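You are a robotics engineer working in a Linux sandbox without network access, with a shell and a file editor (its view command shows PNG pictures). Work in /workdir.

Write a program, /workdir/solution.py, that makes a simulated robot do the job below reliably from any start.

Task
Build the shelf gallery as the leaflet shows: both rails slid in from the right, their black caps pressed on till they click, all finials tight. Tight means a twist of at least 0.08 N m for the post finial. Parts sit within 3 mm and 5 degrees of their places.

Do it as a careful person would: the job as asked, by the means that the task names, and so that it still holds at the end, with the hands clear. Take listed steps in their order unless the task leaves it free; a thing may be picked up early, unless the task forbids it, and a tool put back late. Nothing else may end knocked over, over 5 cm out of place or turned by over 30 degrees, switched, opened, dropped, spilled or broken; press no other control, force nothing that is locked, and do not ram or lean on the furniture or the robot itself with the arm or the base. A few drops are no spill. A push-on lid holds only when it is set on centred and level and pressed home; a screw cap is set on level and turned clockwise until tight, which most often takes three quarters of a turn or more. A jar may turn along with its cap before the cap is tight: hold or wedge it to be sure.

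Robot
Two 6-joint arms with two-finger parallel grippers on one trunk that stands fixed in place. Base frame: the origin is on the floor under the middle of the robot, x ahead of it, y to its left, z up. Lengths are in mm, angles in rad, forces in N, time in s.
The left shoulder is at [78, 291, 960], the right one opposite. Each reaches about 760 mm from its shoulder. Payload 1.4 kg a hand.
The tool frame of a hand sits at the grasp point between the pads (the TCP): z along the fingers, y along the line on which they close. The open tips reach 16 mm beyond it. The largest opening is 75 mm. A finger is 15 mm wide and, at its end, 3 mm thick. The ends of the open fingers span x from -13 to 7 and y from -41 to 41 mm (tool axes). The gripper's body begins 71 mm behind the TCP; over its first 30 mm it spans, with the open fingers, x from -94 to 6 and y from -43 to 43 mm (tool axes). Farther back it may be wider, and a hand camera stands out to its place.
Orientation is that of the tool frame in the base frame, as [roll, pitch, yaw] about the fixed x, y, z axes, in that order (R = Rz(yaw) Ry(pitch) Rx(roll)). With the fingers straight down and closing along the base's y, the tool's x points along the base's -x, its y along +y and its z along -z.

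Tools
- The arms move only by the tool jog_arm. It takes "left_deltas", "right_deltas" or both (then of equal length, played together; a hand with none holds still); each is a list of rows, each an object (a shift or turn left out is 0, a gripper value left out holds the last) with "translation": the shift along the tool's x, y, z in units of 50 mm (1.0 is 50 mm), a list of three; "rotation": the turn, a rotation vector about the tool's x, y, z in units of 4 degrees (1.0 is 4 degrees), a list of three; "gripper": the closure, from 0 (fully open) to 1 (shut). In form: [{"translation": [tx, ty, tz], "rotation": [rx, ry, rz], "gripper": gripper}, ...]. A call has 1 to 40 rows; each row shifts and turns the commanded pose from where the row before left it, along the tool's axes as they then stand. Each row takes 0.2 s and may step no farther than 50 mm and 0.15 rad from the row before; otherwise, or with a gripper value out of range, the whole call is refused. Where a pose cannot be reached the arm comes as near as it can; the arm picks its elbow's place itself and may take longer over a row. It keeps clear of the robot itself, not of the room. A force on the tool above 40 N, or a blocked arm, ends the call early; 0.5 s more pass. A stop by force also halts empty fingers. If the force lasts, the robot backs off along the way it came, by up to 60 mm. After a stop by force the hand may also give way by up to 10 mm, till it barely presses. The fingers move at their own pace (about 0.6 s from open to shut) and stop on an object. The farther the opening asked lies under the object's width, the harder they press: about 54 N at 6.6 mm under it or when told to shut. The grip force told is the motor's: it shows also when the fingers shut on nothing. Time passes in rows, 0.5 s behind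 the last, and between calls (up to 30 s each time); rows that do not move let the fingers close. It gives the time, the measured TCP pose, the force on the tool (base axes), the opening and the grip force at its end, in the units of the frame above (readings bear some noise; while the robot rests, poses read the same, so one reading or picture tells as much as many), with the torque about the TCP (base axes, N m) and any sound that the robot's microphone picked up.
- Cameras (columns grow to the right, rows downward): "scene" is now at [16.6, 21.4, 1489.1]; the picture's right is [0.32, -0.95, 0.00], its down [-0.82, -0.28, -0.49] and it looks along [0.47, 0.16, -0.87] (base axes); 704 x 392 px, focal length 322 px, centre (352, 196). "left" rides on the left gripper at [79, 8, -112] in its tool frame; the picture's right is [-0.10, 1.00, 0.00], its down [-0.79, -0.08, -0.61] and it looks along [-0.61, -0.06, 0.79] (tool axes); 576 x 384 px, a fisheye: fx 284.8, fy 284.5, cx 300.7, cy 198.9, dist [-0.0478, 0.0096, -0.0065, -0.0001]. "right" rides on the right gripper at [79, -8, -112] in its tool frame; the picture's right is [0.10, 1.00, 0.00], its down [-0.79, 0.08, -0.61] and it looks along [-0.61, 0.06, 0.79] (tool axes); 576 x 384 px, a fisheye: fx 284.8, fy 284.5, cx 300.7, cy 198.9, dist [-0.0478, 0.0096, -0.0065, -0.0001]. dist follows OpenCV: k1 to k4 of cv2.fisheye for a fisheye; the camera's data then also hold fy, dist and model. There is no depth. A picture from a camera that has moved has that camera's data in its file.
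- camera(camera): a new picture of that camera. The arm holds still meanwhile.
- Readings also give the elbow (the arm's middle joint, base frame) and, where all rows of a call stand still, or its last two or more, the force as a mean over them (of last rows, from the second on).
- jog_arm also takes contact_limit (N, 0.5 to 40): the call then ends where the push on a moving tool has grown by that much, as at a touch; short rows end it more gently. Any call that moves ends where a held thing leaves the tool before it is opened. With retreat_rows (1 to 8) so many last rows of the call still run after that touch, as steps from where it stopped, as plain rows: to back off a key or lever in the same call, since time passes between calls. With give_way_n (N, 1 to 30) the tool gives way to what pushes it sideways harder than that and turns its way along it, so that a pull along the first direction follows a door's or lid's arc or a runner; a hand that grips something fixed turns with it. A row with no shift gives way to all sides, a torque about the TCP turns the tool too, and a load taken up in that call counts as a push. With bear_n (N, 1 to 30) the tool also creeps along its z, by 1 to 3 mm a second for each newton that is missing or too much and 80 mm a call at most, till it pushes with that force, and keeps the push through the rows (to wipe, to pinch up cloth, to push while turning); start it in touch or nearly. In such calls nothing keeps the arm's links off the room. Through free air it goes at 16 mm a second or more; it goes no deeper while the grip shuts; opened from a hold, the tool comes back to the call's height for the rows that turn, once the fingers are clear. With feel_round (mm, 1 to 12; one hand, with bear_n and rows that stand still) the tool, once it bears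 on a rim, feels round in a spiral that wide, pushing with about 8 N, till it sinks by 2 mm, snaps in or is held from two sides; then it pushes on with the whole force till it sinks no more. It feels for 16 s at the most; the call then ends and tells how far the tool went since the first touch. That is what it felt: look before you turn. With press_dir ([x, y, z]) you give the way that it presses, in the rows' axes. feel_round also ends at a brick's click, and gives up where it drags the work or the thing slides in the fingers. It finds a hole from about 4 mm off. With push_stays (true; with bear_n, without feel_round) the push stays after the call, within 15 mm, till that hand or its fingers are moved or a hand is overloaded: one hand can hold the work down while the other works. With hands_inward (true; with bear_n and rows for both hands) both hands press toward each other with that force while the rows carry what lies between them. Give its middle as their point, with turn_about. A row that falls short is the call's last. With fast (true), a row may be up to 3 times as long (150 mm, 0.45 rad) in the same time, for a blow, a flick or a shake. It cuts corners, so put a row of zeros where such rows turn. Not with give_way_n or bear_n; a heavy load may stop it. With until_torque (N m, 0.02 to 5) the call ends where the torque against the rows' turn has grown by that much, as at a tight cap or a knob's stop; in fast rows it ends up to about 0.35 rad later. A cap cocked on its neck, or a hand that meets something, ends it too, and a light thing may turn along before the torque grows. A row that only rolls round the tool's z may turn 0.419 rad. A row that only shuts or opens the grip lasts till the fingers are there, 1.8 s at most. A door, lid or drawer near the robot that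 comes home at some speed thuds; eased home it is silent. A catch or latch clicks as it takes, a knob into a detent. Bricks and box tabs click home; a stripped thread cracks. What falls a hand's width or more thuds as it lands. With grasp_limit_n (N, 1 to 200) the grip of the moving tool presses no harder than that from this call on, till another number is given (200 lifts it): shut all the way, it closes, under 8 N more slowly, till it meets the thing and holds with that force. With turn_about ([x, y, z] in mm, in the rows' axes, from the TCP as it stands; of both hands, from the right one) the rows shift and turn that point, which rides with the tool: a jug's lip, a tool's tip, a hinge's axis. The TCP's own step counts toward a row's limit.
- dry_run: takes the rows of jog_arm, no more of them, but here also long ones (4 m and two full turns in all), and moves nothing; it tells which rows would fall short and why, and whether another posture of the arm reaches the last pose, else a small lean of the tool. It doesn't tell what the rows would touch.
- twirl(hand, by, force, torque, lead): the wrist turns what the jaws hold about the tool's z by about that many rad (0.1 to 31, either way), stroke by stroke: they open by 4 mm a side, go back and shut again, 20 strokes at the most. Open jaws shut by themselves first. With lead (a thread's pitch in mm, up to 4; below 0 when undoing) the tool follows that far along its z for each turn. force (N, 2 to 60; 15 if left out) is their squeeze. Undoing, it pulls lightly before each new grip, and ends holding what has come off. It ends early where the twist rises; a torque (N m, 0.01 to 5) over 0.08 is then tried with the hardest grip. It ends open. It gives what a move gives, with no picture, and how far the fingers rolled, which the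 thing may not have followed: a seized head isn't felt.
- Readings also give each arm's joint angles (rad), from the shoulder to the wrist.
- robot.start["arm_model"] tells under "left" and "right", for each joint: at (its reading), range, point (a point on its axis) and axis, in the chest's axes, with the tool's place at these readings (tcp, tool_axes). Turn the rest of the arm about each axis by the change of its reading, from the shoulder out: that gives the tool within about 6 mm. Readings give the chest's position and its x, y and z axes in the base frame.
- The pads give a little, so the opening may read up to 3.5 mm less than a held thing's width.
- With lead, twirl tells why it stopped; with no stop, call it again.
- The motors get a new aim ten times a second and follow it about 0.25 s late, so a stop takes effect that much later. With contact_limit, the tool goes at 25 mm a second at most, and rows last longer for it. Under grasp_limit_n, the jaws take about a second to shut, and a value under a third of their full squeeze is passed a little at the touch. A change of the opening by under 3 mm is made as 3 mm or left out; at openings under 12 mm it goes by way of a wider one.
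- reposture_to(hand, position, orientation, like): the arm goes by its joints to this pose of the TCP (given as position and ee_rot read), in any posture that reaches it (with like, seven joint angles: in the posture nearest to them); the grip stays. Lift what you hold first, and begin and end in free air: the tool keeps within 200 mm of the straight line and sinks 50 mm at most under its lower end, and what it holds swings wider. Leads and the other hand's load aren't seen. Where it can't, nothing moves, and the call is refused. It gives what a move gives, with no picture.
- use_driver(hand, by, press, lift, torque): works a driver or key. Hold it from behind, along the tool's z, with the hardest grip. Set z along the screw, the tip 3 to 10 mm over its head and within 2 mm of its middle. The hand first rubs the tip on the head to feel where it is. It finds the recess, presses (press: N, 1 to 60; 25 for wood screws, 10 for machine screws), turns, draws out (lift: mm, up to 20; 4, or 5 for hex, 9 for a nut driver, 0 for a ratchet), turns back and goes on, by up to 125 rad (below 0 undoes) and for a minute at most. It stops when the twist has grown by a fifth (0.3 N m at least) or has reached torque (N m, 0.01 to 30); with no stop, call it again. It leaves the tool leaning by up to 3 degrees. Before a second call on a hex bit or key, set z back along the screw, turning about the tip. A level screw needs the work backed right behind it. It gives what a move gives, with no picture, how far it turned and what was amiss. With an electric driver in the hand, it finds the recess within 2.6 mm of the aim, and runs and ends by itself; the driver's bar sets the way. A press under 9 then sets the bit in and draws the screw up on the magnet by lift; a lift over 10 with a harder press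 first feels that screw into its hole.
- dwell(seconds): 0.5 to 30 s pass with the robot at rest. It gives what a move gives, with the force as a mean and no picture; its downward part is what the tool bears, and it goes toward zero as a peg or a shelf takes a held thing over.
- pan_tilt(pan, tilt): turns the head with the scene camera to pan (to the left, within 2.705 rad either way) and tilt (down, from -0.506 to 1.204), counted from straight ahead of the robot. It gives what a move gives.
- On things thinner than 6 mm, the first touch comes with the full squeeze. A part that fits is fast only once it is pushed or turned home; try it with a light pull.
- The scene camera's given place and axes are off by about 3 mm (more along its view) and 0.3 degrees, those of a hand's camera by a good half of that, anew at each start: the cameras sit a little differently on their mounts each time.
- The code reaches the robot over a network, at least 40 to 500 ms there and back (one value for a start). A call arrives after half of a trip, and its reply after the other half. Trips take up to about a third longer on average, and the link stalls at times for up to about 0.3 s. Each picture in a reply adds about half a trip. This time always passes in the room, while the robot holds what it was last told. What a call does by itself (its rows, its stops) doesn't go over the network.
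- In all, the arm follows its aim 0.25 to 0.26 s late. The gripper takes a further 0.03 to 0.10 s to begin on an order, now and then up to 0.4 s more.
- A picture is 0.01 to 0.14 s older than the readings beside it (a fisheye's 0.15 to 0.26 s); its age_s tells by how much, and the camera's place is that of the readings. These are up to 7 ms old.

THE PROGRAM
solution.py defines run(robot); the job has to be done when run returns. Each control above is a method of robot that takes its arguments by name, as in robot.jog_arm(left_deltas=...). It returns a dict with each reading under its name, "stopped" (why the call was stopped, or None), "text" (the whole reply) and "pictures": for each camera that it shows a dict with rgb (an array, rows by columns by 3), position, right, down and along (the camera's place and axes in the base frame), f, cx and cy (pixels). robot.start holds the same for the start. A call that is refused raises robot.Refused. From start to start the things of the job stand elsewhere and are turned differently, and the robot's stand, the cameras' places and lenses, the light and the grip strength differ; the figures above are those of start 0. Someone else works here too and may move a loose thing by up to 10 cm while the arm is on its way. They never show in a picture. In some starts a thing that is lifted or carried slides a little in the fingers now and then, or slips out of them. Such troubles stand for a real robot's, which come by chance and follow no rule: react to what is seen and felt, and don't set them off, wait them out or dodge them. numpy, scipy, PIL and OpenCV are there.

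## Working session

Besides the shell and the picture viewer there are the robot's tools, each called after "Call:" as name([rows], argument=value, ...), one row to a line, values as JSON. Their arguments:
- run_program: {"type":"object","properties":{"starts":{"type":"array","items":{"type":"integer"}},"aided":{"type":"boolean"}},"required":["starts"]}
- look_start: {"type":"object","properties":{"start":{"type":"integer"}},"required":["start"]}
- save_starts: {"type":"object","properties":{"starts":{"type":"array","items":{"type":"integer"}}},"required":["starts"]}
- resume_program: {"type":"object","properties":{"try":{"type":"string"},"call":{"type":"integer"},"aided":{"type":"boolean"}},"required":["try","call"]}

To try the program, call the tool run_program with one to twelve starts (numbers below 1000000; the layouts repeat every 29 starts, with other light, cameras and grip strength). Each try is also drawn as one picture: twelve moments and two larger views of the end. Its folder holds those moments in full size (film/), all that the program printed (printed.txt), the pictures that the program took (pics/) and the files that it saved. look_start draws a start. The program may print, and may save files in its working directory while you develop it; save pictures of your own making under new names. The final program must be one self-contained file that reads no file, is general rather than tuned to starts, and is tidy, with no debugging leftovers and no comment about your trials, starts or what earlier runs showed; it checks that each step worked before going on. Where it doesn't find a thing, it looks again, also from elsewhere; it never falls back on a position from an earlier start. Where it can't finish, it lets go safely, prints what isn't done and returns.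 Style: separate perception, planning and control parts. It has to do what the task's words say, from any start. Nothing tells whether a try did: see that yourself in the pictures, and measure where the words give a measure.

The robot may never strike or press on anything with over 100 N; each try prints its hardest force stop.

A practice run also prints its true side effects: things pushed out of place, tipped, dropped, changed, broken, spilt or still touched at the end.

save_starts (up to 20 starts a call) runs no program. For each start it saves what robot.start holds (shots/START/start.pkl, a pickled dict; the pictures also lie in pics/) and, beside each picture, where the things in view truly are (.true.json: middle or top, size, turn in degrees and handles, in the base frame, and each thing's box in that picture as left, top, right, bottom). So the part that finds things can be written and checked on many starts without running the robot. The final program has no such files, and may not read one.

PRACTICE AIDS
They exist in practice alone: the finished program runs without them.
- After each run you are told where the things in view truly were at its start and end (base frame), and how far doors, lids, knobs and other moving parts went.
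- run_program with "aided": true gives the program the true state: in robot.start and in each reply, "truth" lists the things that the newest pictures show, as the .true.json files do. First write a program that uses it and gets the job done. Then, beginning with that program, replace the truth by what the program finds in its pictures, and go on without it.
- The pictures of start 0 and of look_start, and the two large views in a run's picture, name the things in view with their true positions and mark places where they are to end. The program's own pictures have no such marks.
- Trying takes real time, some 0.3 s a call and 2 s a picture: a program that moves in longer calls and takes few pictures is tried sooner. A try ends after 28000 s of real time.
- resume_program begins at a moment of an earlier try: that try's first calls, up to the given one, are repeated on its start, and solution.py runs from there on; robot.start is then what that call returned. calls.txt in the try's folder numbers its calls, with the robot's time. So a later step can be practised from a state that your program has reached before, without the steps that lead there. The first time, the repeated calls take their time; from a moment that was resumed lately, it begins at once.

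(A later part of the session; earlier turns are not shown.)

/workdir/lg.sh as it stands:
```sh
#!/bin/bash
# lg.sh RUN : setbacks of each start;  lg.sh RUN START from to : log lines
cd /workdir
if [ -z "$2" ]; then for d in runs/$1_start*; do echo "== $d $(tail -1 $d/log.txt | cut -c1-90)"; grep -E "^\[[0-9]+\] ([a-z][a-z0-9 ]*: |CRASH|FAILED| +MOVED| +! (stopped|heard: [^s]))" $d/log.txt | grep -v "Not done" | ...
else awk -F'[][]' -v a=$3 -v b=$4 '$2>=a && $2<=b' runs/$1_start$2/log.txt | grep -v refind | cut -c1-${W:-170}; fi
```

```bash
cd /workdir && ./lg.sh 041 47 590 760 | grep -v "sight_in_seat" | head -60
```

```text
[593]   set down cap upright [ 296.3 -242.9  742. ]
[593]   take cap upright [ 296.3 -242.9  742. ] right lean 18 (np.float64(15.2),)
[601]     #66 sight_lying r cap 0.87/20 [-0.1  2.   0.4  0.1  0.1  0.3] cams
[605]    grip [ 0.5 -0.1  0.3  0.1  0.3 -0.2] gap 14.6
[618]     #67 sight_held r board 0.70/639 [-1.5  1.3 -0.4 -0.2  0.2  0.1] cap 0.64/26 [ 0.6  0.1 -3.2 -0.7 -9.   0.1] cams 1.3
[618]     # held err [-1.  -1.2  2.1]
[622]     #68 gauge l board 0.73/295 [ 1.4 -0.1  1.2  0.1  0.2 -0.1] cams
[634]    slipped on [  5.7  -1.3 -16.2   0.4  -0.3   1.4] False backing [-0.4 -1.6  0.2  0.  -1.1 -0.9]
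[637]    pressed 6.0 9.0 [-10.3  -2.2   3.1] [1.6 1.8 4.9] [-8.2 -0.6  1.9] [11.   0.3  1.6]
[638]    pressed 11.0 14.0 [8.7 0.7 4.9] [-83.2  19.5  12.3] [-7.8  0.2  0. ] [ 0.4 -0.6  0.1]
[645] cap of the upper rail: the cap did not snap on
[645] SETBACK in <lambda> fit_cap squeeze
[663]     #69 sight_held r board 0.70/830 [-2.2  4.8  0.3  0.   0.3 -0.8] cap 0.61/45 [ 1.5 -0.4 -0.3  0.4  3.5 -0.3] cams 1.7 1.3
[663]     # held err [-1.4  0.4 -0.4]
[663]     #70 sight_held r board 0.71/831 [ 0.3 -0.   0.3  0.   0.3 -0.1] cap 0.61/45 [ 1.6 -0.3 -0.4  0.2  3.3 -0.2] cams 2.0 1.3
[663]     # held err [-1.4  0.4 -0.4]
[667]     #71 gauge l board 0.63/260 [-0.4 -1.   1.5  0.1  0.2  0.2] cams
[678]    slipped on [ 3.7  0.1 -6.1  0.1 -0.2  0.2] True backing [-6.7 -2.7  0.9  0.4 -1.4 -0.7]
[679]    pressed 6.0 9.0 [-9.2 -2.4 -1.2] [-1.   1.7  6.2] [-8.4  1.3  0.1] [10.4 -0.2  0. ]
[680]    pressed 11.0 14.0 [-11.2  -3.3  -1.4] [2.8 0.8 6.3] [-13.9   0.2   0.2] [14.9 -0.2  0.3]
[681]    ! heard: snap
[681]    pressed 14.0 16.7 [-11.6  -4.2  -0.7] [4.4 1.1 6.6] [-15.5  -0.4  -0.9] [17.4  1.1  0.3]
[690] DONE cap of the upper rail t=1536 TRUE [-26.5  -2.4  -2.5] yaw -79 tilt 82 board [499.0, 148.0]
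[690]   take finial lying [ 487.9 -352.8  740.5] right lean 12 (np.float64(20.4),)
[694]     #72 sight_lying r finial 0.72/45 [ 0.9 -1.5  0.6 -0.  -0.   1.4] cams
[699]    grip [-0.2  0.7 -0.5 -0.1 -0.   0. ] gap 20.0
[712]     #73 sight_held r board 0.76/773 [-1.5 -2.5  0.2 -0.3  0.4 -0.3] finial 0.71/39 [ 1.5  0.1 -1.  -0.1  0.4  0.1] cams 1.1
[712]     # held err [-0.9 -0.1  0.9]
[719]    on top 0.8695411837961018
[732]     #74 sight_held r board 0.70/575 [-0.1 -0.9  1.2 -0.1  0.3 -0.1] finial 0.72/40 [-0.   0.1 -0.8  0.1 -0.3  0.4] cams 1.4
[732]     # held err [-0.3 -0.2  0.2]
[732]    set on [ 0.3 -0.   6.2] sunk 2.3
[735]    stroke right 144 lean 42
[741]   OFF right [ 0.1  2.  -3.  -4.1 -0.1 -0.2] goal [ 19.8  68.6  25.1  77.7 -43.5 -83.5] [ 0.3 -0.1 -1.1]
[743]     #75 gauge r board 0.46/376 [ 9.1  5.2  1.   0.1 -0.3 -0.6] cams
[743]     #76 gauge r board 0.74/349 [ 4.4 -1.3  2.6 -0.1  0.3  0.7] cams
[743]     #77 gauge r board 0.74/349 [ 0.6  0.1  2.7 -0.1  0.3  0. ] cams
[743] finial 1: a pose lies out of reach
[743] SETBACK in <lambda> fit_finial screw settle joints_for
[747]    stroke right 128 lean 42
[751]     #78 gauge r board 0.75/317 [-7.1 -2.8  1.8  0.1  0.2 -0.1] cams
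[751]     #79 gauge r board 0.75/318 [ 0.3 -0.3  1.7  0.2  0.2 -0. ] cams
[757]    turned 0.36 False [1.4 0.9 1.5] [1.  1.7 1.9] [ 4.2 -3.  -1.5] 20.0 [-0.02, 0.02, 0.03]
```

```bash
cd /workdir && W=150 ./lg.sh 041 40 355 520 | grep -v "sight_in_seat" | head -50; echo; W=150 ./lg.sh 041 41 205 275 | grep -v "sight_in_seat" | head -40
```

```text
[356]    grip [-0.2  0.1  0.8 -0.1  0.2 -0. ] gap 7.2
[373]     #46 sight_held r board 0.87/578 [ 0.3 -0.3  0.2 -0.1  0.2 -0.2] rail 0.84/223 [ 0.2  0.4 -1.  -0.2  0.2 -0.1] cams 2.1 2.2
[373]     # held err [-0.5 -2.5 -0.3]
[396]     #47 sight_held r board 0.95/85 [-0.2 -1.7 -2.1 -0.2  0.2  0. ] rail 0.90/38 [ 0.6 -0.1  0.1  0.1 -1.2  0.1] cams
[396]     # held err [-0.4 -0.6  0.6]
[396]    threaded [[  1.5   1.2 217.4]
[403]   inspect upper rail 202.5 TRUE [  0.2   1.1 -32.5] yaw -90 tilt 90 board [596.0, 52.0]
[407]     #53 gauge r board 0.80/196 [-1.2  1.6  0.5  0.2  0.3 -0.3] cams
[411]    slide [-1.4 -7.7  5.7  1.   0.3  0.6] lag 7.3 [ 0.5 -0.9 -0.6] 0.2
[415]    slide [ -6.  -12.5   2.4   1.7  -0.5   0.8] lag 13.6 [ 1.7 -2.3  1.3] 0.4
[418]    slide [-3.9 -8.7  1.8  0.8 -0.5  0.5] lag 9.4 [ 1.3 -1.2  0.6] 0.4
[422]    slide [ -6.6 -15.1   1.2   1.9  -0.9   0.5] lag 16.4 [-2.9 -2.8 -0.3] 0.6000000000000001
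[425]    slide [ -5.6 -15.8   1.4   1.4  -0.5   0.4] lag 16.6 [ 0.6 -2.8  0.7] 0.6000000000000001
[428]    slide [ -2.9 -10.2   1.7   1.2  -0.3   0.2] lag 10.3 [-2. -2.  0.] 0.6000000000000001
[431]    slide [-3.2 -6.2 -0.8  0.2 -0.1  0.2] lag 7.0 [ 1.3 -1.5  0.9] 0.6000000000000001
[431] upper rail: the rail does not slide
[431] SETBACK in <lambda> fit_rail push_home slide
[509] SURVEY {'board': 1, 'post holder': 1, 'rail rest': 1, 'cap rest': 1, 'rail': 2, 'post': 5, 'finial': 5, 'cap': 2} board [590.1  57.3] -88.0
[513]   inspect upper rail 181.5 TRUE [  0.2   0.1 -32.5] yaw -90 tilt 90 board [596.0, 52.0]
[517]     #66 gauge r board 0.81/221 [ 2.  -1.3  2.8 -0.2  0.4  0.2] cams

[206]     #22 sight_lying l post 0.82/56 [ 0.2 -0.5 -0.2  0.2  0.1 -0.4] cams
[211]    grip [-0.2 -0.4  1.  -0.1  0.  -0.2] gap 15.7
[223]     #23 sight_held l board 0.85/782 [ 1.3 -1.   2.7 -0.1 -0.2 -0.1] post 0.72/111 [ 0.  -0.1  1.3  0.   0.4 -0. ] cams 4.7
[223]    MOVED post 21.8 [  0.1   3.1 -21.6   5.4   0.   -0. ]
[223]     # held err [-0.4  0.2  0.7]
[228]    ! left hand out of reach, approached as far as the arm can: row 8 (row 8: the arm would meet the other arm; shor
[233] post 3: a pose lay out of reach
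[233] SETBACK in <lambda> fit_post press jog
[246]     #24 sight_held l board 0.80/684 [-1.5  0.3  0.6  0.1  0.1 -0.1] post 0.76/109 [ 0.1 -0.2 -0.1 -0.3  0.   0.1] cams 1.3
[246]     # held err [-0.7  0.8  0.3]
[251]    post in [-0.4  1.   4.5  0.7  0.4 -0.1]
[252]    post [ 0.5  1.5  0.7  0.7 -0.1 -0.2]
[259]   inspect post 3 0.5 TRUE [-0.2 -0.   0.4] yaw 0 tilt 0 board [408.0, 150.0]
[259] DONE post 3 t=415 TRUE [-0.2 -0.   0.4] yaw 0 tilt 0 board [408.0, 150.0]
[259]   take post upright [201.5 326.9 778.4] left lean 12 (np.float64(16.0),)
[264]     #28 sight_lying l post 0.89/44 [-1.5 -0.3 -0.   0.2 -0.1 -0.2] cams
[271]    grip [-1.2 -0.8 -0.6 -0.1 -0.1  0.2] gap 15.7
```

```bash
cd /workdir && W=150 ./lg.sh 041 41 1410 1560 | grep -v "sight_in_seat" | head -40; echo; W=150 ./lg.sh 041 48 195 275 | grep -v "sight_in_seat" | head -30; echo;  W=150 ./lg.sh 041 43 140 353 | grep -v -E "sight_in_seat|head_ev" | head -40
```

```text
[1418]     #102 sight_held r board 0.68/603 [-1.4  0.2 -2.5 -0.1  0.2  0. ] finial 0.72/79 [ 0.6  0.1  0.9  0.1 -1.4  0.5] cams 3.4 3.5
[1418]     # held err [ 0.3 -0.1  0. ]
[1425]    on top -1.1504325733593106
[1442]     #103 sight_held r board 0.71/600 [-1.3  0.8 -1.5  0.   0.   0.2] finial 0.74/71 [ 0.4  0.   0.9 -0.  -1.   0.3] cams 1.6 1.5
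[1442]     # held err [-0.6  0.4  0.2]
[1442]    set on [ 0.1 -0.4  6.1] sunk 0.2
[1460]     #104 sight_held r board 0.70/596 [ 0.3 -0.1 -1.1  0.1  0.1  0.1] finial 0.74/76 [-0.3  0.2 -0.1 -0.1  1.3  0.8] cams 1.4 1.3
[1460]     # held err [0.3 0.5 0.2]
[1460]    set on [-0.8 -0.7  6.2] sunk -0.5
[1478]     #105 sight_held r board 0.69/607 [-0.7  0.2 -1.5  0.1 -0.2  0.2] finial 0.79/66 [ 0.4 -0.1 -0.5  0.2 -2.9  0.3] cams 1.7 1.6
[1478]     # held err [-0.1  0.8  0.5]
[1478]    set on [ 0.  -1.7  6.5] sunk 1.0
[1496]     #106 sight_held r board 0.66/630 [ 1.1 -0.4 -0.8  0.2 -0.4  0.2] finial 0.76/79 [ 0.2  0.4  1.3 -0.4 -0.1  0.3] cams 2.1 2.0
[1496]     # held err [-0.9  0.6  0.2]
[1496]    set on [-3.2 -0.4  6.2] sunk -0.2
[1501] finial 1: the finial does not go over its stud
[1501] SETBACK in <lambda> fit_finial set_on_stud
[1505]    stroke left 256 lean 12
[1512]     #107 gauge l board 0.71/265 [ 1.2 -0.7  0.6  0.2  0.2 -0.3] cams

[197]     #22 sight_lying l post 0.82/65 [-1.1  0.5  0.  -0.1 -0.  -1.4] cams
[202]    grip [-0.   0.2  1.  -0.   0.2 -0.1] gap 15.4
[218]     #23 sight_held l board 0.83/320 [ 0.5 -0.8  0.1  0.   0.2 -0.1] post 0.62/104 [-1.7 -0.  -0.8  0.4 -5.1  0.1] cams 1.7
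[218]     # held err [ 2.2 -0.8  0.8]
[221]    post in [-5.4 -2.6 19.7 -0.1  1.1  0.2]
[223]    post [-5.  -2.2 19.9  0.6  1.7  0. ]
[225] post 3: the post did not go into its socket
[225] SETBACK in <lambda> fit_post
[239]     #24 sight_held l board 0.85/297 [ 1.1 -0.2 -0.3 -0.1  0.2 -0. ] post 0.65/107 [ 0.  -0.  -0.  -0.1 -0.  -0.1] cams 0.9
[239]     # held err [-0.  -0.6 -0.2]
[244]    post in [-1.5 -2.4  3.1 -1.  -0.8  0.2]
[245]    post [ 0.  -1.2  0.9 -0.5 -0.6  0.2]
[253]   inspect post 3 0.4 TRUE [ 0.1 -0.1  0.4] yaw -1 tilt 0 board [468.0, 3.0]
[253] DONE post 3 t=506 TRUE [ 0.1 -0.1  0.4] yaw -1 tilt 0 board [468.0, 3.0]
[253]   take post upright [564.1 283.2 776.2] left lean 18 (np.float64(16.0),)
[257]     #28 sight_lying l post 0.78/78 [ 2.  -0.4  0.2 -0.  -0.2  1.1] cams
[262]    grip [-1.4 -0.3  1.   0.1 -0.1  0.1] gap 15.4

[144]   inspect post 3 0.6 TRUE [ 0.3 -0.3  0.4] yaw 0 tilt 0 board [479.0, 6.0]
[144] DONE post 3 t=261 TRUE [ 0.3 -0.3  0.4] yaw 0 tilt 0 board [479.0, 6.0]
[144]   take post upright [334.8 489.2 778.4] left lean 0 (np.float64(16.0),)
[149]     #20 sight_lying l post 0.81/56 [-0.8 -0.8 -0.1  0.   0.4 -0. ] cams
[154]    grip [ 0.3  0.   0.6 -0.   0.1 -0.3] gap 15.8
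[157]    ! stopped in row 26 (left hand): the held thing left the tool; the commanded pose is now the measured one
[159] post 2: the post slipped out of the fingers
[159] SETBACK in <lambda> fit_post travel try_travel swing2 swing glide jog
[237] SURVEY {'board': 1, 'post holder': 1, 'rail rest': 1, 'cap rest': 1, 'rail': 2, 'post': 5, 'finial': 5, 'cap': 2} board [478.5   8.3] -84.3
[237]   take post upright [634.3 372.3 775.5] left lean 30 (np.float64(16.0),)
[241]     #27 sight_lying l post 0.78/78 [ 1.1 -1.7  0.1  0.3  0.1  0.7] cams
[246]    grip [-0.4 -1.   0.4 -0.1  0.2  0.1] gap 15.7
[258]     #28 sight_held l board 0.84/738 [-2.2 -0.9  0.2  0.2  0.2  0. ] post 0.80/104 [ 0.2 -0.  -3.3 -0.3 -0.4  0.1] cams 2.1
[258]     # held err [-0.4 -0.7  0.2]
[262]    post in [-0.7 -0.3  0.5  0.8 -0.1  0. ]
[263]    post [-0.8 -1.1  1.6  0.1  0.1 -0.2]
[270]   inspect post 2 0.6 TRUE [-0.1  0.1  0.4] yaw -1 tilt 0 board [479.0, 6.0]
[270] DONE post 2 t=444 TRUE [-0.1  0.1  0.4] yaw -1 tilt 0 board [479.0, 6.0]
[270]   take post lying [445.5 230.9 741.4] left lean 27 (np.float64(16.0),)
[275]     #32 sight_lying l post 0.10/74 [-3.1  0.7 -0.1 -0.  -0.   2.7] cams
[275] post 1: the post is not where it was
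[275] SETBACK in <lambda> fit_post fetch take2 take
[353] SURVEY {'board': 1, 'post holder': 1, 'rail rest': 1, 'cap rest': 1, 'rail': 2, 'post': 5, 'finial': 5, 'cap': 2} board [477.9   7.6] -84.2
```

```bash
cd /workdir && cat src/kin.py src/cam.py src/solid.py
```

```text
import contextlib
import itertools
import math
import numpy as np
import cv2
from scipy.ndimage import minimum_filter1d
from scipy.sparse.csgraph import dijkstra
from scipy.spatial import ConvexHull

# ----------------------------------------------------------------------------
# Geometry helpers
# ----------------------------------------------------------------------------
UP = np.array([0.0, 0.0, 1.0])


def vec(*values):
    return np.array(values, float)


def unit(v):
    v = np.asarray(v, float)
    return v / max(np.linalg.norm(v), 1e-12)


def rot_x(a):
    c, s = math.cos(a), math.sin(a)
    return np.array([[1, 0, 0], [0, c, -s], [0, s, c]])


def rot_y(a):
    c, s = math.cos(a), math.sin(a)
    return np.array([[c, 0, s], [0, 1, 0], [-s, 0, c]])


def rot_z(a):
    c, s = math.cos(a), math.sin(a)
    return np.array([[c, -s, 0], [s, c, 0], [0, 0, 1]])


def rot_exp(v):
    return cv2.Rodrigues(np.asarray(v, float).reshape(3, 1))[0]


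def rot_log(R):
    w = vec(R[2, 1] - R[1, 2], R[0, 2] - R[2, 0], R[1, 0] - R[0, 1]) / 2
    s, c = np.linalg.norm(w), (np.trace(R) - 1) / 2
    if s < 1e-6:
        return w if c > 0 else cv2.Rodrigues(np.ascontiguousarray(R))[0].ravel()
    return w / s * math.atan2(s, c)


def roll_pitch_yaw(R):
    return [math.atan2(R[2, 1], R[2, 2]), math.atan2(-R[2, 0], math.hypot(R[2, 1], R[2, 2])), math.atan2(R[1, 0], R[0, 0])]


def pose(R=None, p=None):
    T = np.eye(4)
    if R is not None:
        T[:3, :3] = R
    if p is not None:
        T[:3, 3] = p
    return T


def inverse(T):
    return pose(T[:3, :3].T, -T[:3, :3].T @ T[:3, 3])


def apply(T, points):
    return np.asarray(points, float) @ T[:3, :3].T + T[:3, 3]


def shifted(T, shift):
    return pose(T[:3, :3], T[:3, 3] + shift)


def blend(A, B, t):
    R = A[:3, :3] @ rot_exp(t * rot_log(A[:3, :3].T @ B[:3, :3]))
    return pose(R, (1 - t) * A[:3, 3] + t * B[:3, 3])


def twist(x):
    """Pose for a shift x[:3] and a rotation vector x[3:6]."""
    return pose(rot_exp(x[3:6]), x[:3])


def untwist(T):
    return np.concatenate([T[:3, 3], rot_log(T[:3, :3])])


def pose_gap(A, B):
    """Distance (mm) and angle (rad) between two poses."""
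    return np.linalg.norm(A[:3, 3] - B[:3, 3]), np.linalg.norm(rot_log(A[:3, :3].T @ B[:3, :3]))


def wrap(a, period=2 * math.pi):
    return (a + period / 2) % period - period / 2


def heading(a):
    return vec(math.cos(a), math.sin(a), 0)


def tool_axes(z, y):
    """Orientation with the fingers along z, closing as nearly as possible along y."""
    z = unit(z)
    y = unit(y - z * np.dot(y, z))
    return np.column_stack([np.cross(y, z), y, z])


def tool_down(yaw=0.0, lean=0.0):
    """Fingers down, camera on the side opposite to `yaw`; `lean` swings the tips towards `yaw`."""
    return rot_z(yaw) @ rot_y(-lean) @ np.diag([-1.0, 1.0, -1.0])


# ----------------------------------------------------------------------------
# Arm kinematics (both arms in the right arm's sign convention)
# ----------------------------------------------------------------------------
ARM_BASE = {"left": vec(60, 300, 960), "right": vec(60, -300, 960)}
SHOULDER_OUT, UPPER_ARM, WRIST_DROP = 20.0, 264.0, 74.0
FOREARM = vec(245, 0, 60)
TCP_FROM_WRIST = vec(44, 0, 166.3)
JOINT_LOW = vec(-2.5, -1.536, 0.035, -1.536, -1.536, -2.059)
JOINT_HIGH = vec(2.5, 2.059, 3.054, 1.536, 1.536, 2.059)
STRETCHED_ELBOW = 0.35
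JOINT_STIFFNESS = vec(80, 80, 80, 10, 10, 10)


def arm_chain(side, q):
    """Tool pose, a point on each joint's axis, and the axes."""
    R1 = rot_z(q[0])
    shoulder = ARM_BASE[side] + R1[:, 0] * SHOULDER_OUT
    elbow = shoulder + R1 @ rot_y(q[1]) @ vec(0, 0, UPPER_ARM)
    wrist = elbow + R1 @ rot_y(q[1] + q[2] - math.pi / 2) @ FOREARM
    R4 = R1 @ rot_y(q[1] + q[2] + q[3] - math.pi)
    centre = wrist - R4[:, 2] * WRIST_DROP
    R = R4 @ rot_x(-q[4]) @ rot_z(-q[5]) @ np.diag([-1.0, 1.0, -1.0])
    points = np.array([ARM_BASE[side], shoulder, elbow, wrist, centre, centre])
    axes = np.array([UP, R1[:, 1], R1[:, 1], R1[:, 1], -R4[:, 0], R[:, 2]])
    return pose(R, centre + R @ TCP_FROM_WRIST), points, axes


def bearing_of(point, side):
    return np.arctan2(point[..., 1] - ARM_BASE[side][1], point[..., 0] - ARM_BASE[side][0])


def forward(side, q):
    return arm_chain(side, q)[0]


def jacobian(side, q):
    T, points, axes = arm_chain(side, q)
    return np.vstack([np.cross(axes, T[:3, 3] - points).T, axes.T])


def solve_joints(side, T):
    """Elbow-up joint angles for tool poses (..., 4, 4); NaN where one lies beyond the arm's length."""
    R = T[..., :3, :3]
    centre = T[..., :3, 3] - R @ TCP_FROM_WRIST - ARM_BASE[side]
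    q0 = np.arctan2(centre[..., 1], centre[..., 0])
    c, s = np.cos(q0)[..., None], np.sin(q0)[..., None]
    ahead, across = c * R[..., 0, :] + s * R[..., 1, :], c * R[..., 1, :] - s * R[..., 0, :]
    pitch = np.arctan2(-ahead[..., 2], -R[..., 2, 2])
    q4 = -np.arcsin(np.clip(across[..., 2], -1, 1))
    q5 = np.arctan2(across[..., 0], across[..., 1])
    r = np.hypot(centre[..., 0], centre[..., 1]) + WRIST_DROP * np.sin(pitch) - SHOULDER_OUT
    h = centre[..., 2] + WRIST_DROP * np.cos(pitch)
    fore = math.hypot(FOREARM[0], FOREARM[2])
    cos_bend = (r * r + h * h - UPPER_ARM ** 2 - fore ** 2) / (2 * UPPER_ARM * fore)
    bend = np.arccos(np.where(np.abs(cos_bend) <= 1, cos_bend, np.nan))
    q1 = np.arctan2(r, h) - np.arctan2(fore * np.sin(bend), UPPER_ARM + fore * cos_bend)
    q2 = bend + math.atan2(FOREARM[2], FOREARM[0])
    return np.stack([q0, q1, q2, wrap(pitch + math.pi - q1 - q2), q4, q5], -1)


def joint_margin(q):
    """How far (rad) joint angles lie inside their ranges and off the stretched elbow; -1 for NaN."""
    margin = np.minimum(np.minimum(q - JOINT_LOW, JOINT_HIGH - q).min(-1), (q[..., 2] - STRETCHED_ELBOW) / 2)
    return np.nan_to_num(margin, nan=-1.0)


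def gravity_load(side, q):
    """Torque (N m) that the arm's own weight puts on each joint."""
    T, points, axes = arm_chain(side, q)
    centres = np.array([(points[1] + points[2]) / 2, (points[2] + points[3]) / 2, 0.3 * points[3] + 0.7 * points[4],
                        apply(T, vec(-44, 0, -150)), apply(T, vec(-30, 0, -80))])
    weights = vec(1.3, 0.9, 0.4, 0.4, 0.7) * 9.81e-3
    levers = np.array([weights[max(j - 1, 0):] @ (centres[max(j - 1, 0):] - points[j]) for j in range(6)])
    return levers[:, 0] * axes[:, 1] - levers[:, 1] * axes[:, 0]


# ----------------------------------------------------------------------------
# Perception: camera model
# ----------------------------------------------------------------------------
class Lens:
    """Pinhole or fisheye projection between camera axes (right, down, along) and pixels."""

    def __init__(self, picture):
        self.f = vec(picture["f"], picture.get("fy", picture["f"]))
        self.centre = vec(picture["cx"], picture["cy"]) - 0.5
        self.dist = np.asarray(picture["dist"], float) if picture.get("model") == "fisheye" else None
        self.height, self.width = picture["rgb"].shape[:2]

    def _bend(self, theta):
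        t = theta * theta
        k = self.dist
        return theta * (1 + t * (k[0] + t * (k[1] + t * (k[2] + t * k[3]))))

    def project(self, p):
        if self.dist is None:
            return p[..., :2] / np.maximum(p[..., 2:], 1e-3) * self.f + self.centre
        r = np.maximum(np.hypot(p[..., 0], p[..., 1]), 1e-9)
        theta = np.arctan2(r, p[..., 2])
        radius = self._bend(np.minimum(theta, 1.3)) + np.maximum(theta - 1.3, 0)
        return p[..., :2] * (radius / r)[..., None] * self.f + self.centre

    def rays(self, uv):
        m = (np.asarray(uv, float) - self.centre) / self.f
        if self.dist is None:
            d = np.concatenate([m, np.ones(m.shape[:-1] + (1,))], -1)
            return d / np.linalg.norm(d, axis=-1, keepdims=True)
        r = np.maximum(np.linalg.norm(m, axis=-1), 1e-9)
        table = np.linspace(0, 1.4, 700)
        theta = np.interp(r, self._bend(table), table)
        return np.concatenate([m * (np.sin(theta) / r)[..., None], np.cos(theta)[..., None]], -1)


# ----------------------------------------------------------------------------
# Perception: shapes made of convex solids, and the edges they show to a camera
# ----------------------------------------------------------------------------
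class Solid:
    """Convex hull of some points, with its face planes and edges."""

    def __init__(self, points):
        points = np.asarray(points, float)
        hull = ConvexHull(points)
        self.corners = points[hull.vertices]
        self.planes = hull.equations[np.unique(hull.equations.round(4), axis=0, return_index=True)[1]]
        self.middle = (points.min(0) + points.max(0)) / 2
        self.radius = np.linalg.norm(points - self.middle, axis=1).max()
        normals, edges = hull.equations[:, :3], []
        for i, (simplex, neighbours) in enumerate(zip(hull.simplices, hull.neighbors)):
            for k, j in enumerate(neighbours):
                if j > i and normals[i] @ normals[j] < 0.99999:
                    a, b = np.delete(simplex, k)
                    edges.append((points[a], points[b], normals[i], normals[j]))
        self.edges = np.array(edges)
        self.slices = self._slices(points)

    def _slices(self, points):
        """Corners of short pieces of the solid, each of which a fisheye shows as nearly convex."""
        axis = np.ptp(points, axis=0).argmax()
        a, b = self.edges[:, 0], self.edges[:, 1]
        cuts = np.linspace(points[:, axis].min(), points[:, axis].max(), int(np.ptp(points[:, axis]) / 45) + 2)
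        slices = []
        for low, high in zip(cuts, cuts[1:]):
            inside = (np.maximum(a, b)[:, axis] >= low) & (np.minimum(a, b)[:, axis] <= high)
            run = (b - a)[inside]
            t0, t1 = (np.clip((c - a[inside, axis]) / (run[:, axis] + 1e-9), 0, 1) for c in (low, high))
            steps = np.linspace(0, 1, 4 if len(a) < 40 else 2)[:, None]
            t = np.where(np.abs(run[:, axis]) < 1e-6, steps, t0 + steps * (t1 - t0))
            slices.append(np.unique((a[inside] + t[..., None] * run).reshape(-1, 3).round(3), axis=0))
        return slices

    def entry(self, eye, rays, grow=0.0):
        """Ray parameter at which each ray from `eye` enters the solid (inf where it misses)."""
        out = np.full(len(rays), np.inf)
        to_middle = self.middle - eye
        along = rays @ to_middle / np.linalg.norm(rays, axis=1)
        near = np.flatnonzero(to_middle @ to_middle - along ** 2 < (self.radius + 2 * abs(grow)) ** 2)
        if len(near):
            height = self.planes[:, :3] @ eye + self.planes[:, 3] - grow
            rate = rays[near] @ self.planes[:, :3].T
            t = -height / np.where(np.abs(rate) < 1e-9, 1e-9, rate)
            first = np.where(rate <= -1e-9, t, -np.inf).max(1)
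            last = np.where(rate > -1e-9, t, np.inf).min(1)
            out[near] = np.where((first < last) & (last > 0), first, np.inf)
        return out

    def distance(self, points):
        """Lower bound of the points' distance from the solid; negative inside."""
        return (points @ self.planes[:, :3].T + self.planes[:, 3]).max(-1)


def box(x, y, z):
    return Solid([(a, b, c) for a in x for b in y for c in z])


def square_bar(side, z0, z1):
    return box((-side / 2, side / 2), (-side / 2, side / 2), (z0, z1))


def ring(radius, z, count=24):
    a = (np.arange(count) + 0.5) * 2 * math.pi / count
    return np.column_stack([radius * np.cos(a), radius * np.sin(a), np.full(count, z)])


def turned(*profile, count=24):
    """Solid of revolution about z from (radius, z) pairs."""
    return Solid(np.vstack([ring(r * (1 + 3.3 / count ** 2), z, count) for r, z in profile]))


def ball(radius, z):
    return turned(*[(radius * math.sin(a), z - radius * math.cos(a)) for a in np.linspace(0.15, math.pi - 0.15, 12)])


OUTLINE, CREASE, DARK_MARK, ANY_MARK = range(4)


class Shape:
    """Solids of one material, and marks: closed lines (points, face normal, kind) on their faces."""

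    def __init__(self, material, solids, marks=()):
        self.material, self.solids = material, solids
        self.edges = np.vstack([s.edges for s in solids])
        self.inner = np.vstack([np.tile(s.corners.mean(0), (len(s.edges), 1)) for s in solids])
        self.sharp = np.einsum("ij,ij->i", self.edges[:, 2], self.edges[:, 3]) < 0.5
        self.kinds = np.full(len(self.edges), CREASE)
        for points, normal, kind in marks:
            n = len(points)
            normals = np.tile(normal, (n, 1))
            self.edges = np.vstack([self.edges, np.stack([points, np.roll(points, 1, 0), normals, normals], 1)])
            self.inner = np.vstack([self.inner, np.tile(points.mean(0), (n, 1))])
            self.sharp = np.concatenate([self.sharp, np.ones(n, bool)])
            self.kinds = np.concatenate([self.kinds, np.full(n, kind)])
        self.corners = np.vstack([s.corners for s in solids])
        self.middle = (self.corners.min(0) + self.corners.max(0)) / 2
        self.radius = np.linalg.norm(self.corners - self.middle, axis=1).max()

    def entry(self, eye, rays, grow=0.0):
        return np.min([s.entry(eye, rays, grow) for s in self.solids], axis=0)

    def distance(self, points):
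        return np.min([s.distance(points) for s in self.solids], axis=0)

    def edge_samples(self, eye, spacing):
        """Points, tangents, inward directions, kinds and weights of the edges facing `eye`.

        `spacing` is the angle between samples as the eye sees them."""
        a, b, n1, n2 = (self.edges[:, k] for k in range(4))
        sight = eye - (a + b) / 2
        reach = np.linalg.norm(sight, axis=1)
        f1, f2 = np.einsum("ij,ij->i", sight, n1) / reach, np.einsum("ij,ij->i", sight, n2) / reach
        outline = (f1 > 0) != (f2 > 0)
        keep = np.flatnonzero(outline | (self.sharp & (np.minimum(f1, f2) > 0.12)))
        span = np.linalg.norm(np.cross((b - a)[keep], sight[keep]), axis=1) / reach[keep] ** 2 / spacing
        count = np.clip(np.round(span).astype(int), 1, 120)
        index = np.repeat(keep, count)
        t = (np.arange(len(index)) - np.repeat(np.cumsum(count) - count, count) + 0.5) / np.repeat(count, count)
        tangents = (b - a)[index]
        points = a[index] + t[:, None] * tangents
        kinds = np.where(outline[index], OUTLINE, self.kinds[index])
        weights = np.minimum(np.repeat(span / count, count), 1.0)
        tangents = tangents / np.linalg.norm(tangents, axis=1, keepdims=True)
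        return points, tangents, self.inner[index] - points, kinds, weights


def first_hit(bodies, rays, grow=0.0):
    """Nearest entry of camera rays into any of the (shape, pose in camera axes) bodies, and its index."""
    best, which = np.full(len(rays), np.inf), np.full(len(rays), -1)
    length = np.linalg.norm(rays, axis=1)
    for k, (shape, T) in enumerate(bodies):
        middle = apply(T, shape.middle)
        near = np.flatnonzero(middle @ middle - (rays @ middle / length) ** 2 < (shape.radius + 2 * abs(grow)) ** 2)
        if len(near):
            t = shape.entry(-T[:3, :3].T @ T[:3, 3], rays[near] @ T[:3, :3], grow)
            closer = t < best[near]
            best[near[closer]], which[near[closer]] = t[closer], k
    return best, which
```

```bash
cd /workdir && cat src/edges.py src/parts.py src/calib.py
```

```text
# ----------------------------------------------------------------------------
# Perception: colour channels of a picture, and fitting shapes to its edges
# ----------------------------------------------------------------------------
def ramp(x, zero_at, one_at):
    return np.clip((x - zero_at) / (one_at - zero_at), 0, 1)


def closed(image, size):
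    """The image with dips narrower than `size` pixels filled."""
    return cv2.morphologyEx(image, cv2.MORPH_CLOSE, np.ones((size, size), np.uint8))


class Picture:
    """A picture with one channel per material that is high on that material and low around it."""

    def __init__(self, raw, table_tint=None):
        self.lens = Lens(raw)
        self.rgb = raw["rgb"].astype(np.float32)
        smooth = cv2.GaussianBlur(self.rgb, (0, 0), 0.6)
        log = np.log(smooth + 6)
        red, yellow = log[..., 0] - log[..., 1], log[..., 1] - log[..., 2]
        self.light = np.log(smooth.mean(2) + 6)
        self.tint, self.table_share = self._table_tint(red, yellow, self.light)
        if table_tint is not None and self.table_share < 0.08:
            self.tint = table_tint
        self.red, self.yellow = red - float(self.tint[0]), yellow - float(self.tint[1])
        self.brass = np.maximum(ramp(self.yellow - 2 * self.red, -0.25, -0.17) * ramp(self.yellow, 0.1, 0.25),
                                ramp(self.yellow, 0.5, 0.6))
        self.glare = self._glare(smooth, self.brass)
        v, u = np.indices(red.shape)
        self.rim = (np.hypot(u - self.lens.centre[0], v - self.lens.centre[1]) > 0.99 * self.lens.f[0]).astype(np.uint8)
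        self.blocked = self.rim.astype(np.float32)
        self.likeness = {}

    @staticmethod
    def _table_tint(red, yellow, light):
        """Log chroma of the blue-green table top: the least red of the picture's large areas."""
        lit = light[::3, ::3] > math.log(45)
        u, v = (cv2.blur(c, (3, 3))[::3, ::3][lit] for c in (red, yellow))
        if len(u) < 100:
            return vec(-0.13, 0.03), 0.0
        near = np.abs(u - np.percentile(u, 4)) < 0.04
        tint = vec(np.median(u[near]), np.median(v[near]))
        return tint, near.sum() / lit.size * (tint[0] < 0)

    @staticmethod
    def _glare(smooth, brass):
        """Bright spots amid brass, and small burnt-out patches that border on it."""
        bright = ramp(smooth[..., 0], 200, 245) * ramp(smooth[..., 1], 170, 220)
        level = smooth[..., :2].min(2)
        burnt = ramp(level / max(np.percentile(level, 99.95), 205), 0.72, 0.88)
        count, labels = cv2.connectedComponents(cv2.dilate((burnt == 1).astype(np.uint8), np.ones((5, 5), np.uint8)))
        area, brassy = np.bincount(labels.ravel()), np.bincount(labels.ravel(), brass.ravel())
        patches = (np.arange(count) > 0) & (area < 4000) & (brassy > 0.03 * area)
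        return np.maximum(bright * closed(brass, 21), burnt * patches[labels])

    def looks_like(self, material):
        """Per pixel, from 0 to 1."""
        if material not in self.likeness:
            self.likeness[material] = self._likeness(material)
        return self.likeness[material]

    def _likeness(self, material):
        red, yellow = self.red, self.yellow
        if material == "brass":
            return np.maximum(self.brass, self.glare)
        if material == "wood":
            return ramp(red, 0.14, 0.22) * ramp(yellow - red, -0.14, -0.08) * ramp(yellow - 2 * red, -0.12, -0.2)
        if material == "board":
            return ramp(red - yellow, 0.09, 0.16) * ramp(red, 0.13, 0.2)
        if material == "table":
            return ramp(red, 0.085, 0.05) * ramp(yellow, 0.12, 0.07)
        dark = ramp(closed(self.light, 45) - self.light, 0.25, 0.55)
        return closed(dark * ramp(red, 0.02, 0.06) * ramp(red + yellow, 0.65, 0.45), 7)

    def channel(self, material):
        if material == "brass":
            return np.maximum(np.minimum(self.yellow, 0.9), 0.7 * self.glare) / 0.25
        if material == "board":
            return np.minimum(self.red, 0.3) / 0.1
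        if material == "wood":
            return np.minimum(self.red + self.yellow, 0.8) / 0.3
        return -self.light / 0.35


def read_along(image, uv):
    return cv2.remap(image, uv[..., 0].astype(np.float32), uv[..., 1].astype(np.float32), cv2.INTER_LINEAR,
                     borderMode=cv2.BORDER_REPLICATE)


class EdgeMatches:
    """Samples on a shape's visible edges, each with the picture's edges found along its normal."""

    CANDIDATES = 4

    def __init__(self, picture, shape, T, others, reach, spacing=4.0, creases=True):
        lens = self.lens = picture.lens
        eye = -T[:3, :3].T @ T[:3, 3]
        points, tangents, inward, kinds, weights = shape.edge_samples(eye, spacing / lens.f[0])
        rays = apply(T, points)
        uv = lens.project(rays)
        along = lens.project(rays + 0.2 * tangents @ T[:3, :3].T) - uv
        along /= np.maximum(np.linalg.norm(along, axis=1, keepdims=True), 1e-9)
        normals = along[:, ::-1] * vec(1, -1)
        inward /= np.linalg.norm(inward, axis=1, keepdims=True)
        normals[np.einsum("ij,ij->i", lens.project(rays + 0.2 * inward @ T[:3, :3].T) - uv, normals) > 0] *= -1
        keep = (rays[:, 2] > 5) & (uv > 3).all(1) & (uv < vec(lens.width - 4, lens.height - 4)).all(1)
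        if keep.any():
            keep &= read_along(picture.blocked, uv[:, None])[:, 0] < 0.01
        index = np.flatnonzero(keep)
        index = index[shape.entry(eye, points[index] - eye, -0.15) > 0.999]
        index = index[first_hit(others, rays[index], 0.3)[0] > 0.99]
        kin = [(shape, T)] + [body for body in others if body[0].material == shape.material]
        backed = first_hit(kin, lens.rays(uv[index] + 2.0 * normals[index]))[1] >= 0
        self.points, self.uv, self.normals, self.weights = points[index], uv[index], normals[index], weights[index]
        self.kinds = np.where(backed & (kinds[index] == OUTLINE), CREASE, kinds[index])
        self.weights = self.weights * vec(1.0, 0.35 * creases, 1.0, 0.5)[self.kinds]
        self.offsets = np.zeros((len(index), self.CANDIDATES))
        self.scores = np.zeros((len(index), self.CANDIDATES))
        if len(index):
            self._search(picture, shape.material, reach)

    def _search(self, picture, material, reach):
        steps = np.arange(-reach - 3, reach + 3.01, 0.5)
        line = self.uv[:, None] + steps[None, :, None] * self.normals[:, None]
        side = self.normals[:, None, ::-1] * vec(1, -1)

        def profile(image):
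            return (read_along(image, line - side) + read_along(image, line) + read_along(image, line + side)) / 3

        def drop(values):
            return (values[:, 0:-12] + values[:, 2:-10] - values[:, 10:-2] - values[:, 12:]) / 2

        rgb = profile(picture.rgb)
        slope = np.linalg.norm(rgb[:, 7:-3] - rgb[:, 3:-7], axis=2)
        left, here, right = slope[:, :-2], slope[:, 1:-1], slope[:, 2:]
        level = (rgb[:, 2:-10] + rgb[:, 10:-2]).mean(2) / 2
        strength = np.clip(here / (4 + 0.3 * level) - 0.25, 0, 1)
        score = strength.copy()
        outline, dark = self.kinds == OUTLINE, self.kinds == DARK_MARK
        score[outline] = (np.clip(drop(profile(picture.channel(material))) - 0.15, 0, 1) * np.sqrt(strength))[outline]
        score[dark] = np.clip(-drop(profile(picture.light)) / 0.6 - 0.2, 0, 1)[dark]
        score *= (here >= left) & (here > right) & (read_along(picture.blocked, line)[:, 6:-6] < 0.01)
        best = np.argsort(-score, axis=1)[:, :self.CANDIDATES]
        rows = np.arange(len(score))[:, None]
        bend = np.minimum(left + right - 2 * here, -1e-6)
        shift = np.clip(0.5 * (left - right) / bend, -0.5, 0.5)
        self.offsets = steps[6:-6][best] + 0.5 * shift[rows, best]
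        self.scores = score[rows, best]

    def moved(self, T):
        """How far (px) each sample has moved along its normal with the shape at pose T."""
        return np.einsum("ij,ij->i", self.lens.project(apply(T, self.points)) - self.uv, self.normals)

    def pull(self, moved, sigma):
        """Offset that each sample is drawn to, and the support (0 to 1) that it has there."""
        like = self.scores * np.exp(-0.5 * ((self.offsets - moved[:, None]) / sigma) ** 2)
        sharp = like ** 2
        return (sharp * self.offsets).sum(1) / (sharp.sum(1) + 1e-12), like.max(1, initial=0)


class Sighting:
    """A shape in a picture. For the fit's parameters, `place` gives its pose in camera axes and `others`
    the bodies that may hide it."""

    def __init__(self, picture, shape, place, others=lambda x: [], creases=True):
        self.picture, self.shape, self.place, self.others, self.creases = picture, shape, place, others, creases


class Fit:
    """Parameters (zero-mean, with prior covariance) that lay the sightings' edges on the pictures'."""

    EDGE_NOISE = 1.2

    def __init__(self, sightings, prior, start=None, reaches=(8, 4, 2.5), spacing=4.0):
        prior = np.asarray(prior, float)
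        prior = np.diag(prior ** 2) if prior.ndim == 1 else prior
        self.prior_info = np.linalg.inv(prior)
        self.steps = np.minimum(np.sqrt(np.diag(prior)) * 1e-3, 1e-3)
        self.x = np.zeros(len(prior)) if start is None else np.array(start, float)
        self.sightings = sightings
        for reach in reaches:
            self.matches = [EdgeMatches(s.picture, s.shape, s.place(self.x), s.others(self.x), reach, spacing, s.creases)
                            for s in sightings]
            self._settle([max(reach * k, 0.8) for k in (0.7, 0.5, 0.35, 0.25, 0.25)])
        self.support, self.extent = [], []
        for s, m in zip(sightings, self.matches):
            self.support.append(m.pull(m.moved(s.place(self.x)), 1.0)[1] @ m.weights)
            self.extent.append(m.weights.sum())
        self.share = sum(self.support) / max(sum(self.extent), 1e-6)
        self.covariance = np.linalg.inv(self.info + self.prior_info)
        self.surprise = self.x @ self.prior_info @ self.x

    def _settle(self, sigmas):
        origin = self.x.copy()
        moved, slopes = [], []
        for s, m in zip(self.sightings, self.matches):
            T = s.place(origin)
            moved.append(m.moved(T))
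            slope = np.zeros((len(m.points), len(origin)))
            for k, h in enumerate(self.steps):
                nudged = origin.copy()
                nudged[k] += h
                N = s.place(nudged)
                if not np.array_equal(N, T):
                    slope[:, k] = (m.moved(N) - moved[-1]) / h
            slopes.append(slope)
        for sigma in sigmas:
            self.info, gradient = np.zeros_like(self.prior_info), -self.prior_info @ self.x
            for m, base, slope in zip(self.matches, moved, slopes):
                now = base + slope @ (self.x - origin)
                target, support = m.pull(now, sigma)
                w = m.weights * support / (support + 0.25) / max(self.EDGE_NOISE, sigma) ** 2
                self.info += (slope * w[:, None]).T @ slope
                gradient += slope.T @ (w * (target - now))
            self.x = self.x + np.linalg.solve(self.info + self.prior_info, gradient)


# ----------------------------------------------------------------------------
# Perception: the kit's parts and the gripper, in their own frames (mm)
# ----------------------------------------------------------------------------
TABLE_Z = 730.0
BOARD_TOP = 24.0
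SOCKETS = np.array([(x, -45.0, BOARD_TOP) for x in (-160.0, -80.0, 0.0, 80.0, 160.0)])
TENON, POST_WIDTH, POST_TOP, STUD_TOP = 17.0, 16.0, 87.2, 95.2
POST_HOLES = (38.2, 70.5)
RAIL_LENGTH, RAIL_HEAD = 363.0, 7.5
CAP_LENGTH, CAP_DEPTH = 24.0, 14.5
FINIAL_WIDTH, THREAD_LENGTH, THREAD_PITCH = 20.4, 6.0, 1.0


def socket_mark(centre, side=12.3):
    return centre + vec((-1, -1, 0), (1, -1, 0), (1, 1, 0), (-1, 1, 0)) * side / 2, UP, DARK_MARK


def hole_mark(sign, height):
    return ring(6.4, 0, 16)[:, [2, 0, 1]] + vec(sign * POST_WIDTH / 2, 0, height), vec(sign, 0, 0), ANY_MARK


def slab(material, length, width, height, marks=()):
    return Shape(material, [box((-length / 2, length / 2), (-width / 2, width / 2), (0, height))], marks)


# The board's x runs towards the leaflet's right. Posts and finials have z from their foot up, with a post's
# holes along x; a rail has z from its head to its tip, a cap from its mouth to its closed end.
BOARD_SHAPE = slab("board", 400, 140, BOARD_TOP, [socket_mark(s) for s in SOCKETS])
POST_SHAPE = Shape("brass", [square_bar(11.4, 0, TENON), square_bar(23.5, TENON, 20.5),
                             square_bar(POST_WIDTH, 20.5, POST_TOP), turned((2.6, POST_TOP), (2.6, STUD_TOP), count=12)],
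                   [hole_mark(s, h) for s in (1, -1) for h in POST_HOLES])
FINIAL_SHAPE = Shape("brass", [turned((10.2, 0), (10.2, 13.2)), ball(9.2, 22.6)], [(ring(4.1, 0, 12), -UP, ANY_MARK)])
RAIL_SHAPE = Shape("brass", [turned((7.8, 0), (7.8, RAIL_HEAD)),
                             turned((3.9, RAIL_HEAD), (3.9, RAIL_LENGTH - 4), (2, RAIL_LENGTH), count=16)])
HEAD_SHAPE = Shape("brass", RAIL_SHAPE.solids[:1])
CAP_SHAPE = Shape("black", [turned((7.6, 0), (7.6, 19.5), (4.7, CAP_LENGTH))])
HOLDER_SHAPE = slab("wood", 130, 110, 24)
CAP_REST_SHAPE = slab("wood", 90, 40, 9.5)
RAIL_REST_SHAPE = Shape("wood", [box((-110, 110), (-45, 45), (0, 6))] +
                        [box((94 * s, 106 * s), (-42, 42), (6, 17)) for s in (1, -1)])


def finger_shape(sign):
    def level(z, front, back, thickness):
        return [(x, y * sign, z) for x in (front, back) for y in (0, thickness)]
    tip, knee, heel = level(14.5, 6.5, -4.4, 3), level(-11, 6.6, -24.4, 7.2), level(-50, 6.8, -44, 23.1)
    return Shape("black", [Solid(tip + knee), Solid(knee + heel)])


FINGERS = {s: finger_shape(s) for s in (1, -1)}
FINGER_ROOTS = {s: Shape("black", [box((-60, 8), (0, 25 * s), (-66, -48))]) for s in (1, -1)}
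SLIDES = {s: Shape("black", [box((-60, 8), (-36 * s, 25 * s), (-70, -62))]) for s in (1, -1)}
PALM = Shape("black", [box((-85, -18), (-50, 50), (-125, -68))])
CAMERA_MOUNT = {side: pose(rot_z(s * 0.0975) @ vec((0, -0.7907, -0.6122), (1, 0, 0), (0, -0.6122, 0.7907)),
                           vec(79.0, s * 7.7, -113.1)) for side, s in (("left", 1), ("right", -1))}


def finger_bodies(gap):
    """The fingers as (shape, pose in tool axes) at an opening."""
    return [(FINGERS[s], pose(p=vec(0, s * gap / 2, 0))) for s in (1, -1)]


def hand_bodies(side, gap):
    """What its own camera sees of the gripper behind the fingers."""
    at = {s: pose(p=vec(0, s * gap / 2, 0)) for s in (1, -1)}
    near = 1 if side == "left" else -1
    return [(FINGER_ROOTS[1], at[1]), (FINGER_ROOTS[-1], at[-1]), (SLIDES[near], at[near]), (PALM, np.eye(4))]


def silhouette(lens, bodies, grow=0):
    """Mask of the (shape, pose in camera axes) bodies, widened by `grow` pixels."""
    mask = np.zeros((lens.height, lens.width), np.uint8)
    for shape, T in bodies:
        for solid in shape.solids:
            for piece in solid.slices:
                piece = apply(T, piece)
                piece = piece[piece[:, 2] > 5]
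                if len(piece) > 2:
                    uv = np.clip(lens.project(piece), -2000, 2000)
                    cv2.fillConvexPoly(mask, cv2.convexHull(np.round(uv * 16).astype(np.int32)), 1, shift=4)
    if grow:
        mask = cv2.dilate(mask, cv2.getStructuringElement(cv2.MORPH_ELLIPSE, (2 * grow + 1, 2 * grow + 1)))
    return mask


# ----------------------------------------------------------------------------
# Perception: where an arm truly is, and the views of its camera
# ----------------------------------------------------------------------------
class ArmModel:
    """Maps the joint angles that the motors read to the true poses of tool and camera.

    Its parameters are the joints' offsets, their sag under load, and small misplacements of base and tool."""

    MEAN = np.concatenate([np.zeros(6), np.radians([0, 0.08, -0.2, 0.6, 0.25, 0.7]), np.zeros(12)])
    SPREAD = np.concatenate([np.radians([1, 1.2, 2.5, 3, 1, 3]), np.radians([0.01, 0.05, 0.3, 0.3, 0.2, 0.3]),
                             [10, 5, 3, 0.003, 0.003, 0.003], [1.5, 1.2, 1.2, 0.002, 0.002, 0.002]])

    def __init__(self, side):
        self.side = side
        self.mount = CAMERA_MOUNT[side]
        self.calibrated = False
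        self.set(self.MEAN)

    def set(self, x):
        self.x = x.copy()
        self.offsets, self.sag = self.x[:6], self.x[6:12]
        at_base = pose(p=ARM_BASE[self.side])
        self.base, self.tip = at_base @ twist(x[12:18]) @ inverse(at_base), twist(x[18:24])

    def tool(self, q, load=None):
        load = gravity_load(self.side, q) if load is None else load
        return self.base @ forward(self.side, q + self.offsets + self.sag * load) @ self.tip

    def rough_joints(self, T):
        """Readings for true tool poses (..., 4, 4), leaving out the sag."""
        return solve_joints(self.side, inverse(self.base) @ T @ inverse(self.tip)) - self.offsets

    def joints(self, T):
        q = self.rough_joints(T)
        return q if np.isnan(q).any() else q - self.sag * gravity_load(self.side, q)


class View:
    """A picture of a hand camera, with the arm's state at that moment and the bodies of the other hand."""

    def __init__(self, raw, model, q, gap, table_tint=None, occluders=()):
        self.picture, self.occluders = Picture(raw, table_tint), list(occluders)
        self.lens, self.model, self.q, self.gap = self.picture.lens, model, q, gap
        self.load = gravity_load(model.side, q)
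        self.update()

    def update(self):
        """Takes over the arm model's present state."""
        self.tool = self.model.tool(self.q, self.load)
        self.camera = self.tool @ self.model.mount
        self.from_base, self.from_tool = inverse(self.camera), inverse(self.model.mount)
        self.hand_mask = self.picture.rim | self.mask_of(hand_bodies(self.model.side, self.gap), self.from_tool, 8)
        fingers = self.mask_of(finger_bodies(self.gap), self.from_tool, 3 if self.model.calibrated else 8)
        self.picture.blocked = (self.hand_mask | fingers).astype(np.float32)

    def shows(self, points):
        """Which of the points (base frame) lie in the free part of the picture."""
        seen = apply(self.from_base, points)
        uv = self.lens.project(seen)
        inside = (seen[:, 2] > 5) & (uv > 2).all(1) & (uv < vec(self.lens.width - 3, self.lens.height - 3)).all(1)
        return inside & (read_along(self.picture.blocked, uv[:, None])[:, 0] < 0.5)

    def may_show(self, thing):
        seen = apply(self.from_base, thing.middle)
        reach = np.linalg.norm(seen)
        return seen[2] + thing.shape.radius > 0.5 * reach and reach < 600 + thing.shape.radius

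    def mask_of(self, bodies, to_camera, grow):
        return silhouette(self.lens, [(shape, to_camera @ T) for shape, T in bodies], grow)


def fit_mount(model, views):
    """Finds the camera's place on the gripper from the outlines of the fingers."""
    nominal, sightings = CAMERA_MOUNT[model.side], []
    for view in views:
        view.picture.blocked = view.hand_mask.astype(np.float32)
        sightings += [Sighting(view.picture, shape, lambda x, T=T: inverse(nominal @ twist(x)) @ T, creases=False)
                      for shape, T in finger_bodies(view.gap)]
    fit = Fit(sightings, [1.2, 1.2, 2.2, 0.001, 0.001, 0.001], reaches=(10, 6, 4, 2.5))
    if fit.share > 0.4:
        model.mount = nominal @ twist(fit.x)
    for view in views:
        view.update()


def sight_board(view, board_pose, reaches=(30, 20, 10, 5, 3, 2.5)):
    """Fit of the camera's pose to the board in one view; its parameters turn and shift the camera."""
    place = Sighting(view.picture, BOARD_SHAPE, lambda x: inverse(view.camera @ twist(x)) @ board_pose)
    fit = Fit([place], [15, 15, 15, 0.08, 0.08, 0.08], reaches=reaches)
    fit.camera_on_board = inverse(board_pose) @ view.camera @ twist(fit.x)
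    return fit


def calibrate(board_pose, sighted):
    """Adjusts the arm models and the board's place on the table to (view, board fit) pairs.

    Returns the board's pose and each pair's misfit in standard deviations."""
    models = list({view.model.side: view.model for view, _ in sighted}.values())
    unmodelled = np.diag(vec(0.7, 0.7, 0.7, 0.0025, 0.0025, 0.0025) ** 2)
    whiten = [np.linalg.inv(np.linalg.cholesky(fit.covariance + unmodelled)) for _, fit in sighted]
    mean = np.concatenate([np.zeros(3)] + [m.MEAN for m in models])
    spread = np.concatenate([[50, 50, 0.2]] + [m.SPREAD for m in models])

    def board_at(z):
        x = z * spread
        return board_pose @ pose(rot_z(x[2]), vec(x[0], x[1], 0))

    def misfits(z):
        for model, x in zip(models, np.split((mean + z * spread)[3:], len(models))):
            model.set(x)
        board = board_at(z)
        cameras = [view.model.tool(view.q, view.load) @ view.model.mount for view, _ in sighted]
        return np.array([W @ untwist(inverse(board @ fit.camera_on_board) @ camera)
                         for W, camera, (_, fit) in zip(whiten, cameras, sighted)])

    z = (np.concatenate([np.zeros(3)] + [m.x for m in models]) - mean) / spread
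    for _ in range(4):
        now = misfits(z)
        slope = np.stack([(misfits(z + 1e-3 * e) - now) / 1e-3 for e in np.eye(len(z))], -1)
        weight = 1 / np.sqrt(1 + (now ** 2).mean(1) / 4)
        A, b = (slope * weight[:, None, None]).reshape(-1, len(z)), (now * weight[:, None]).ravel()
        z = z - np.linalg.solve(A.T @ A + np.eye(len(z)), A.T @ b + z)
    return board_at(z), np.sqrt((misfits(z) ** 2).mean(1))


def calibrate_on_board(views, guesses):
    """Calibrates the arms on the board, which lies near one of the guessed poses. Returns its pose, or None."""
    def sound(sighted):
        return [(view, fit) for view, fit in sighted if fit.share > 0.6 and fit.extent[0] > 60]

    rated = [(T, [(view, sight_board(view, T)) for view in views]) for T in guesses]
    board, sighted = max(rated, key=lambda entry: sum(fit.support[0] * fit.share for _, fit in entry[1]))
    for _ in range(2):
        if min(sum(view.model.side == side for view, _ in sound(sighted)) for side in ARM_BASE) < 3:
            return None
        board, _ = calibrate(board, sound(sighted))
        for view in views:
            view.update()
        sighted = [(view, sight_board(view, board, (8, 4, 2.5))) for view in views]
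    return board
```

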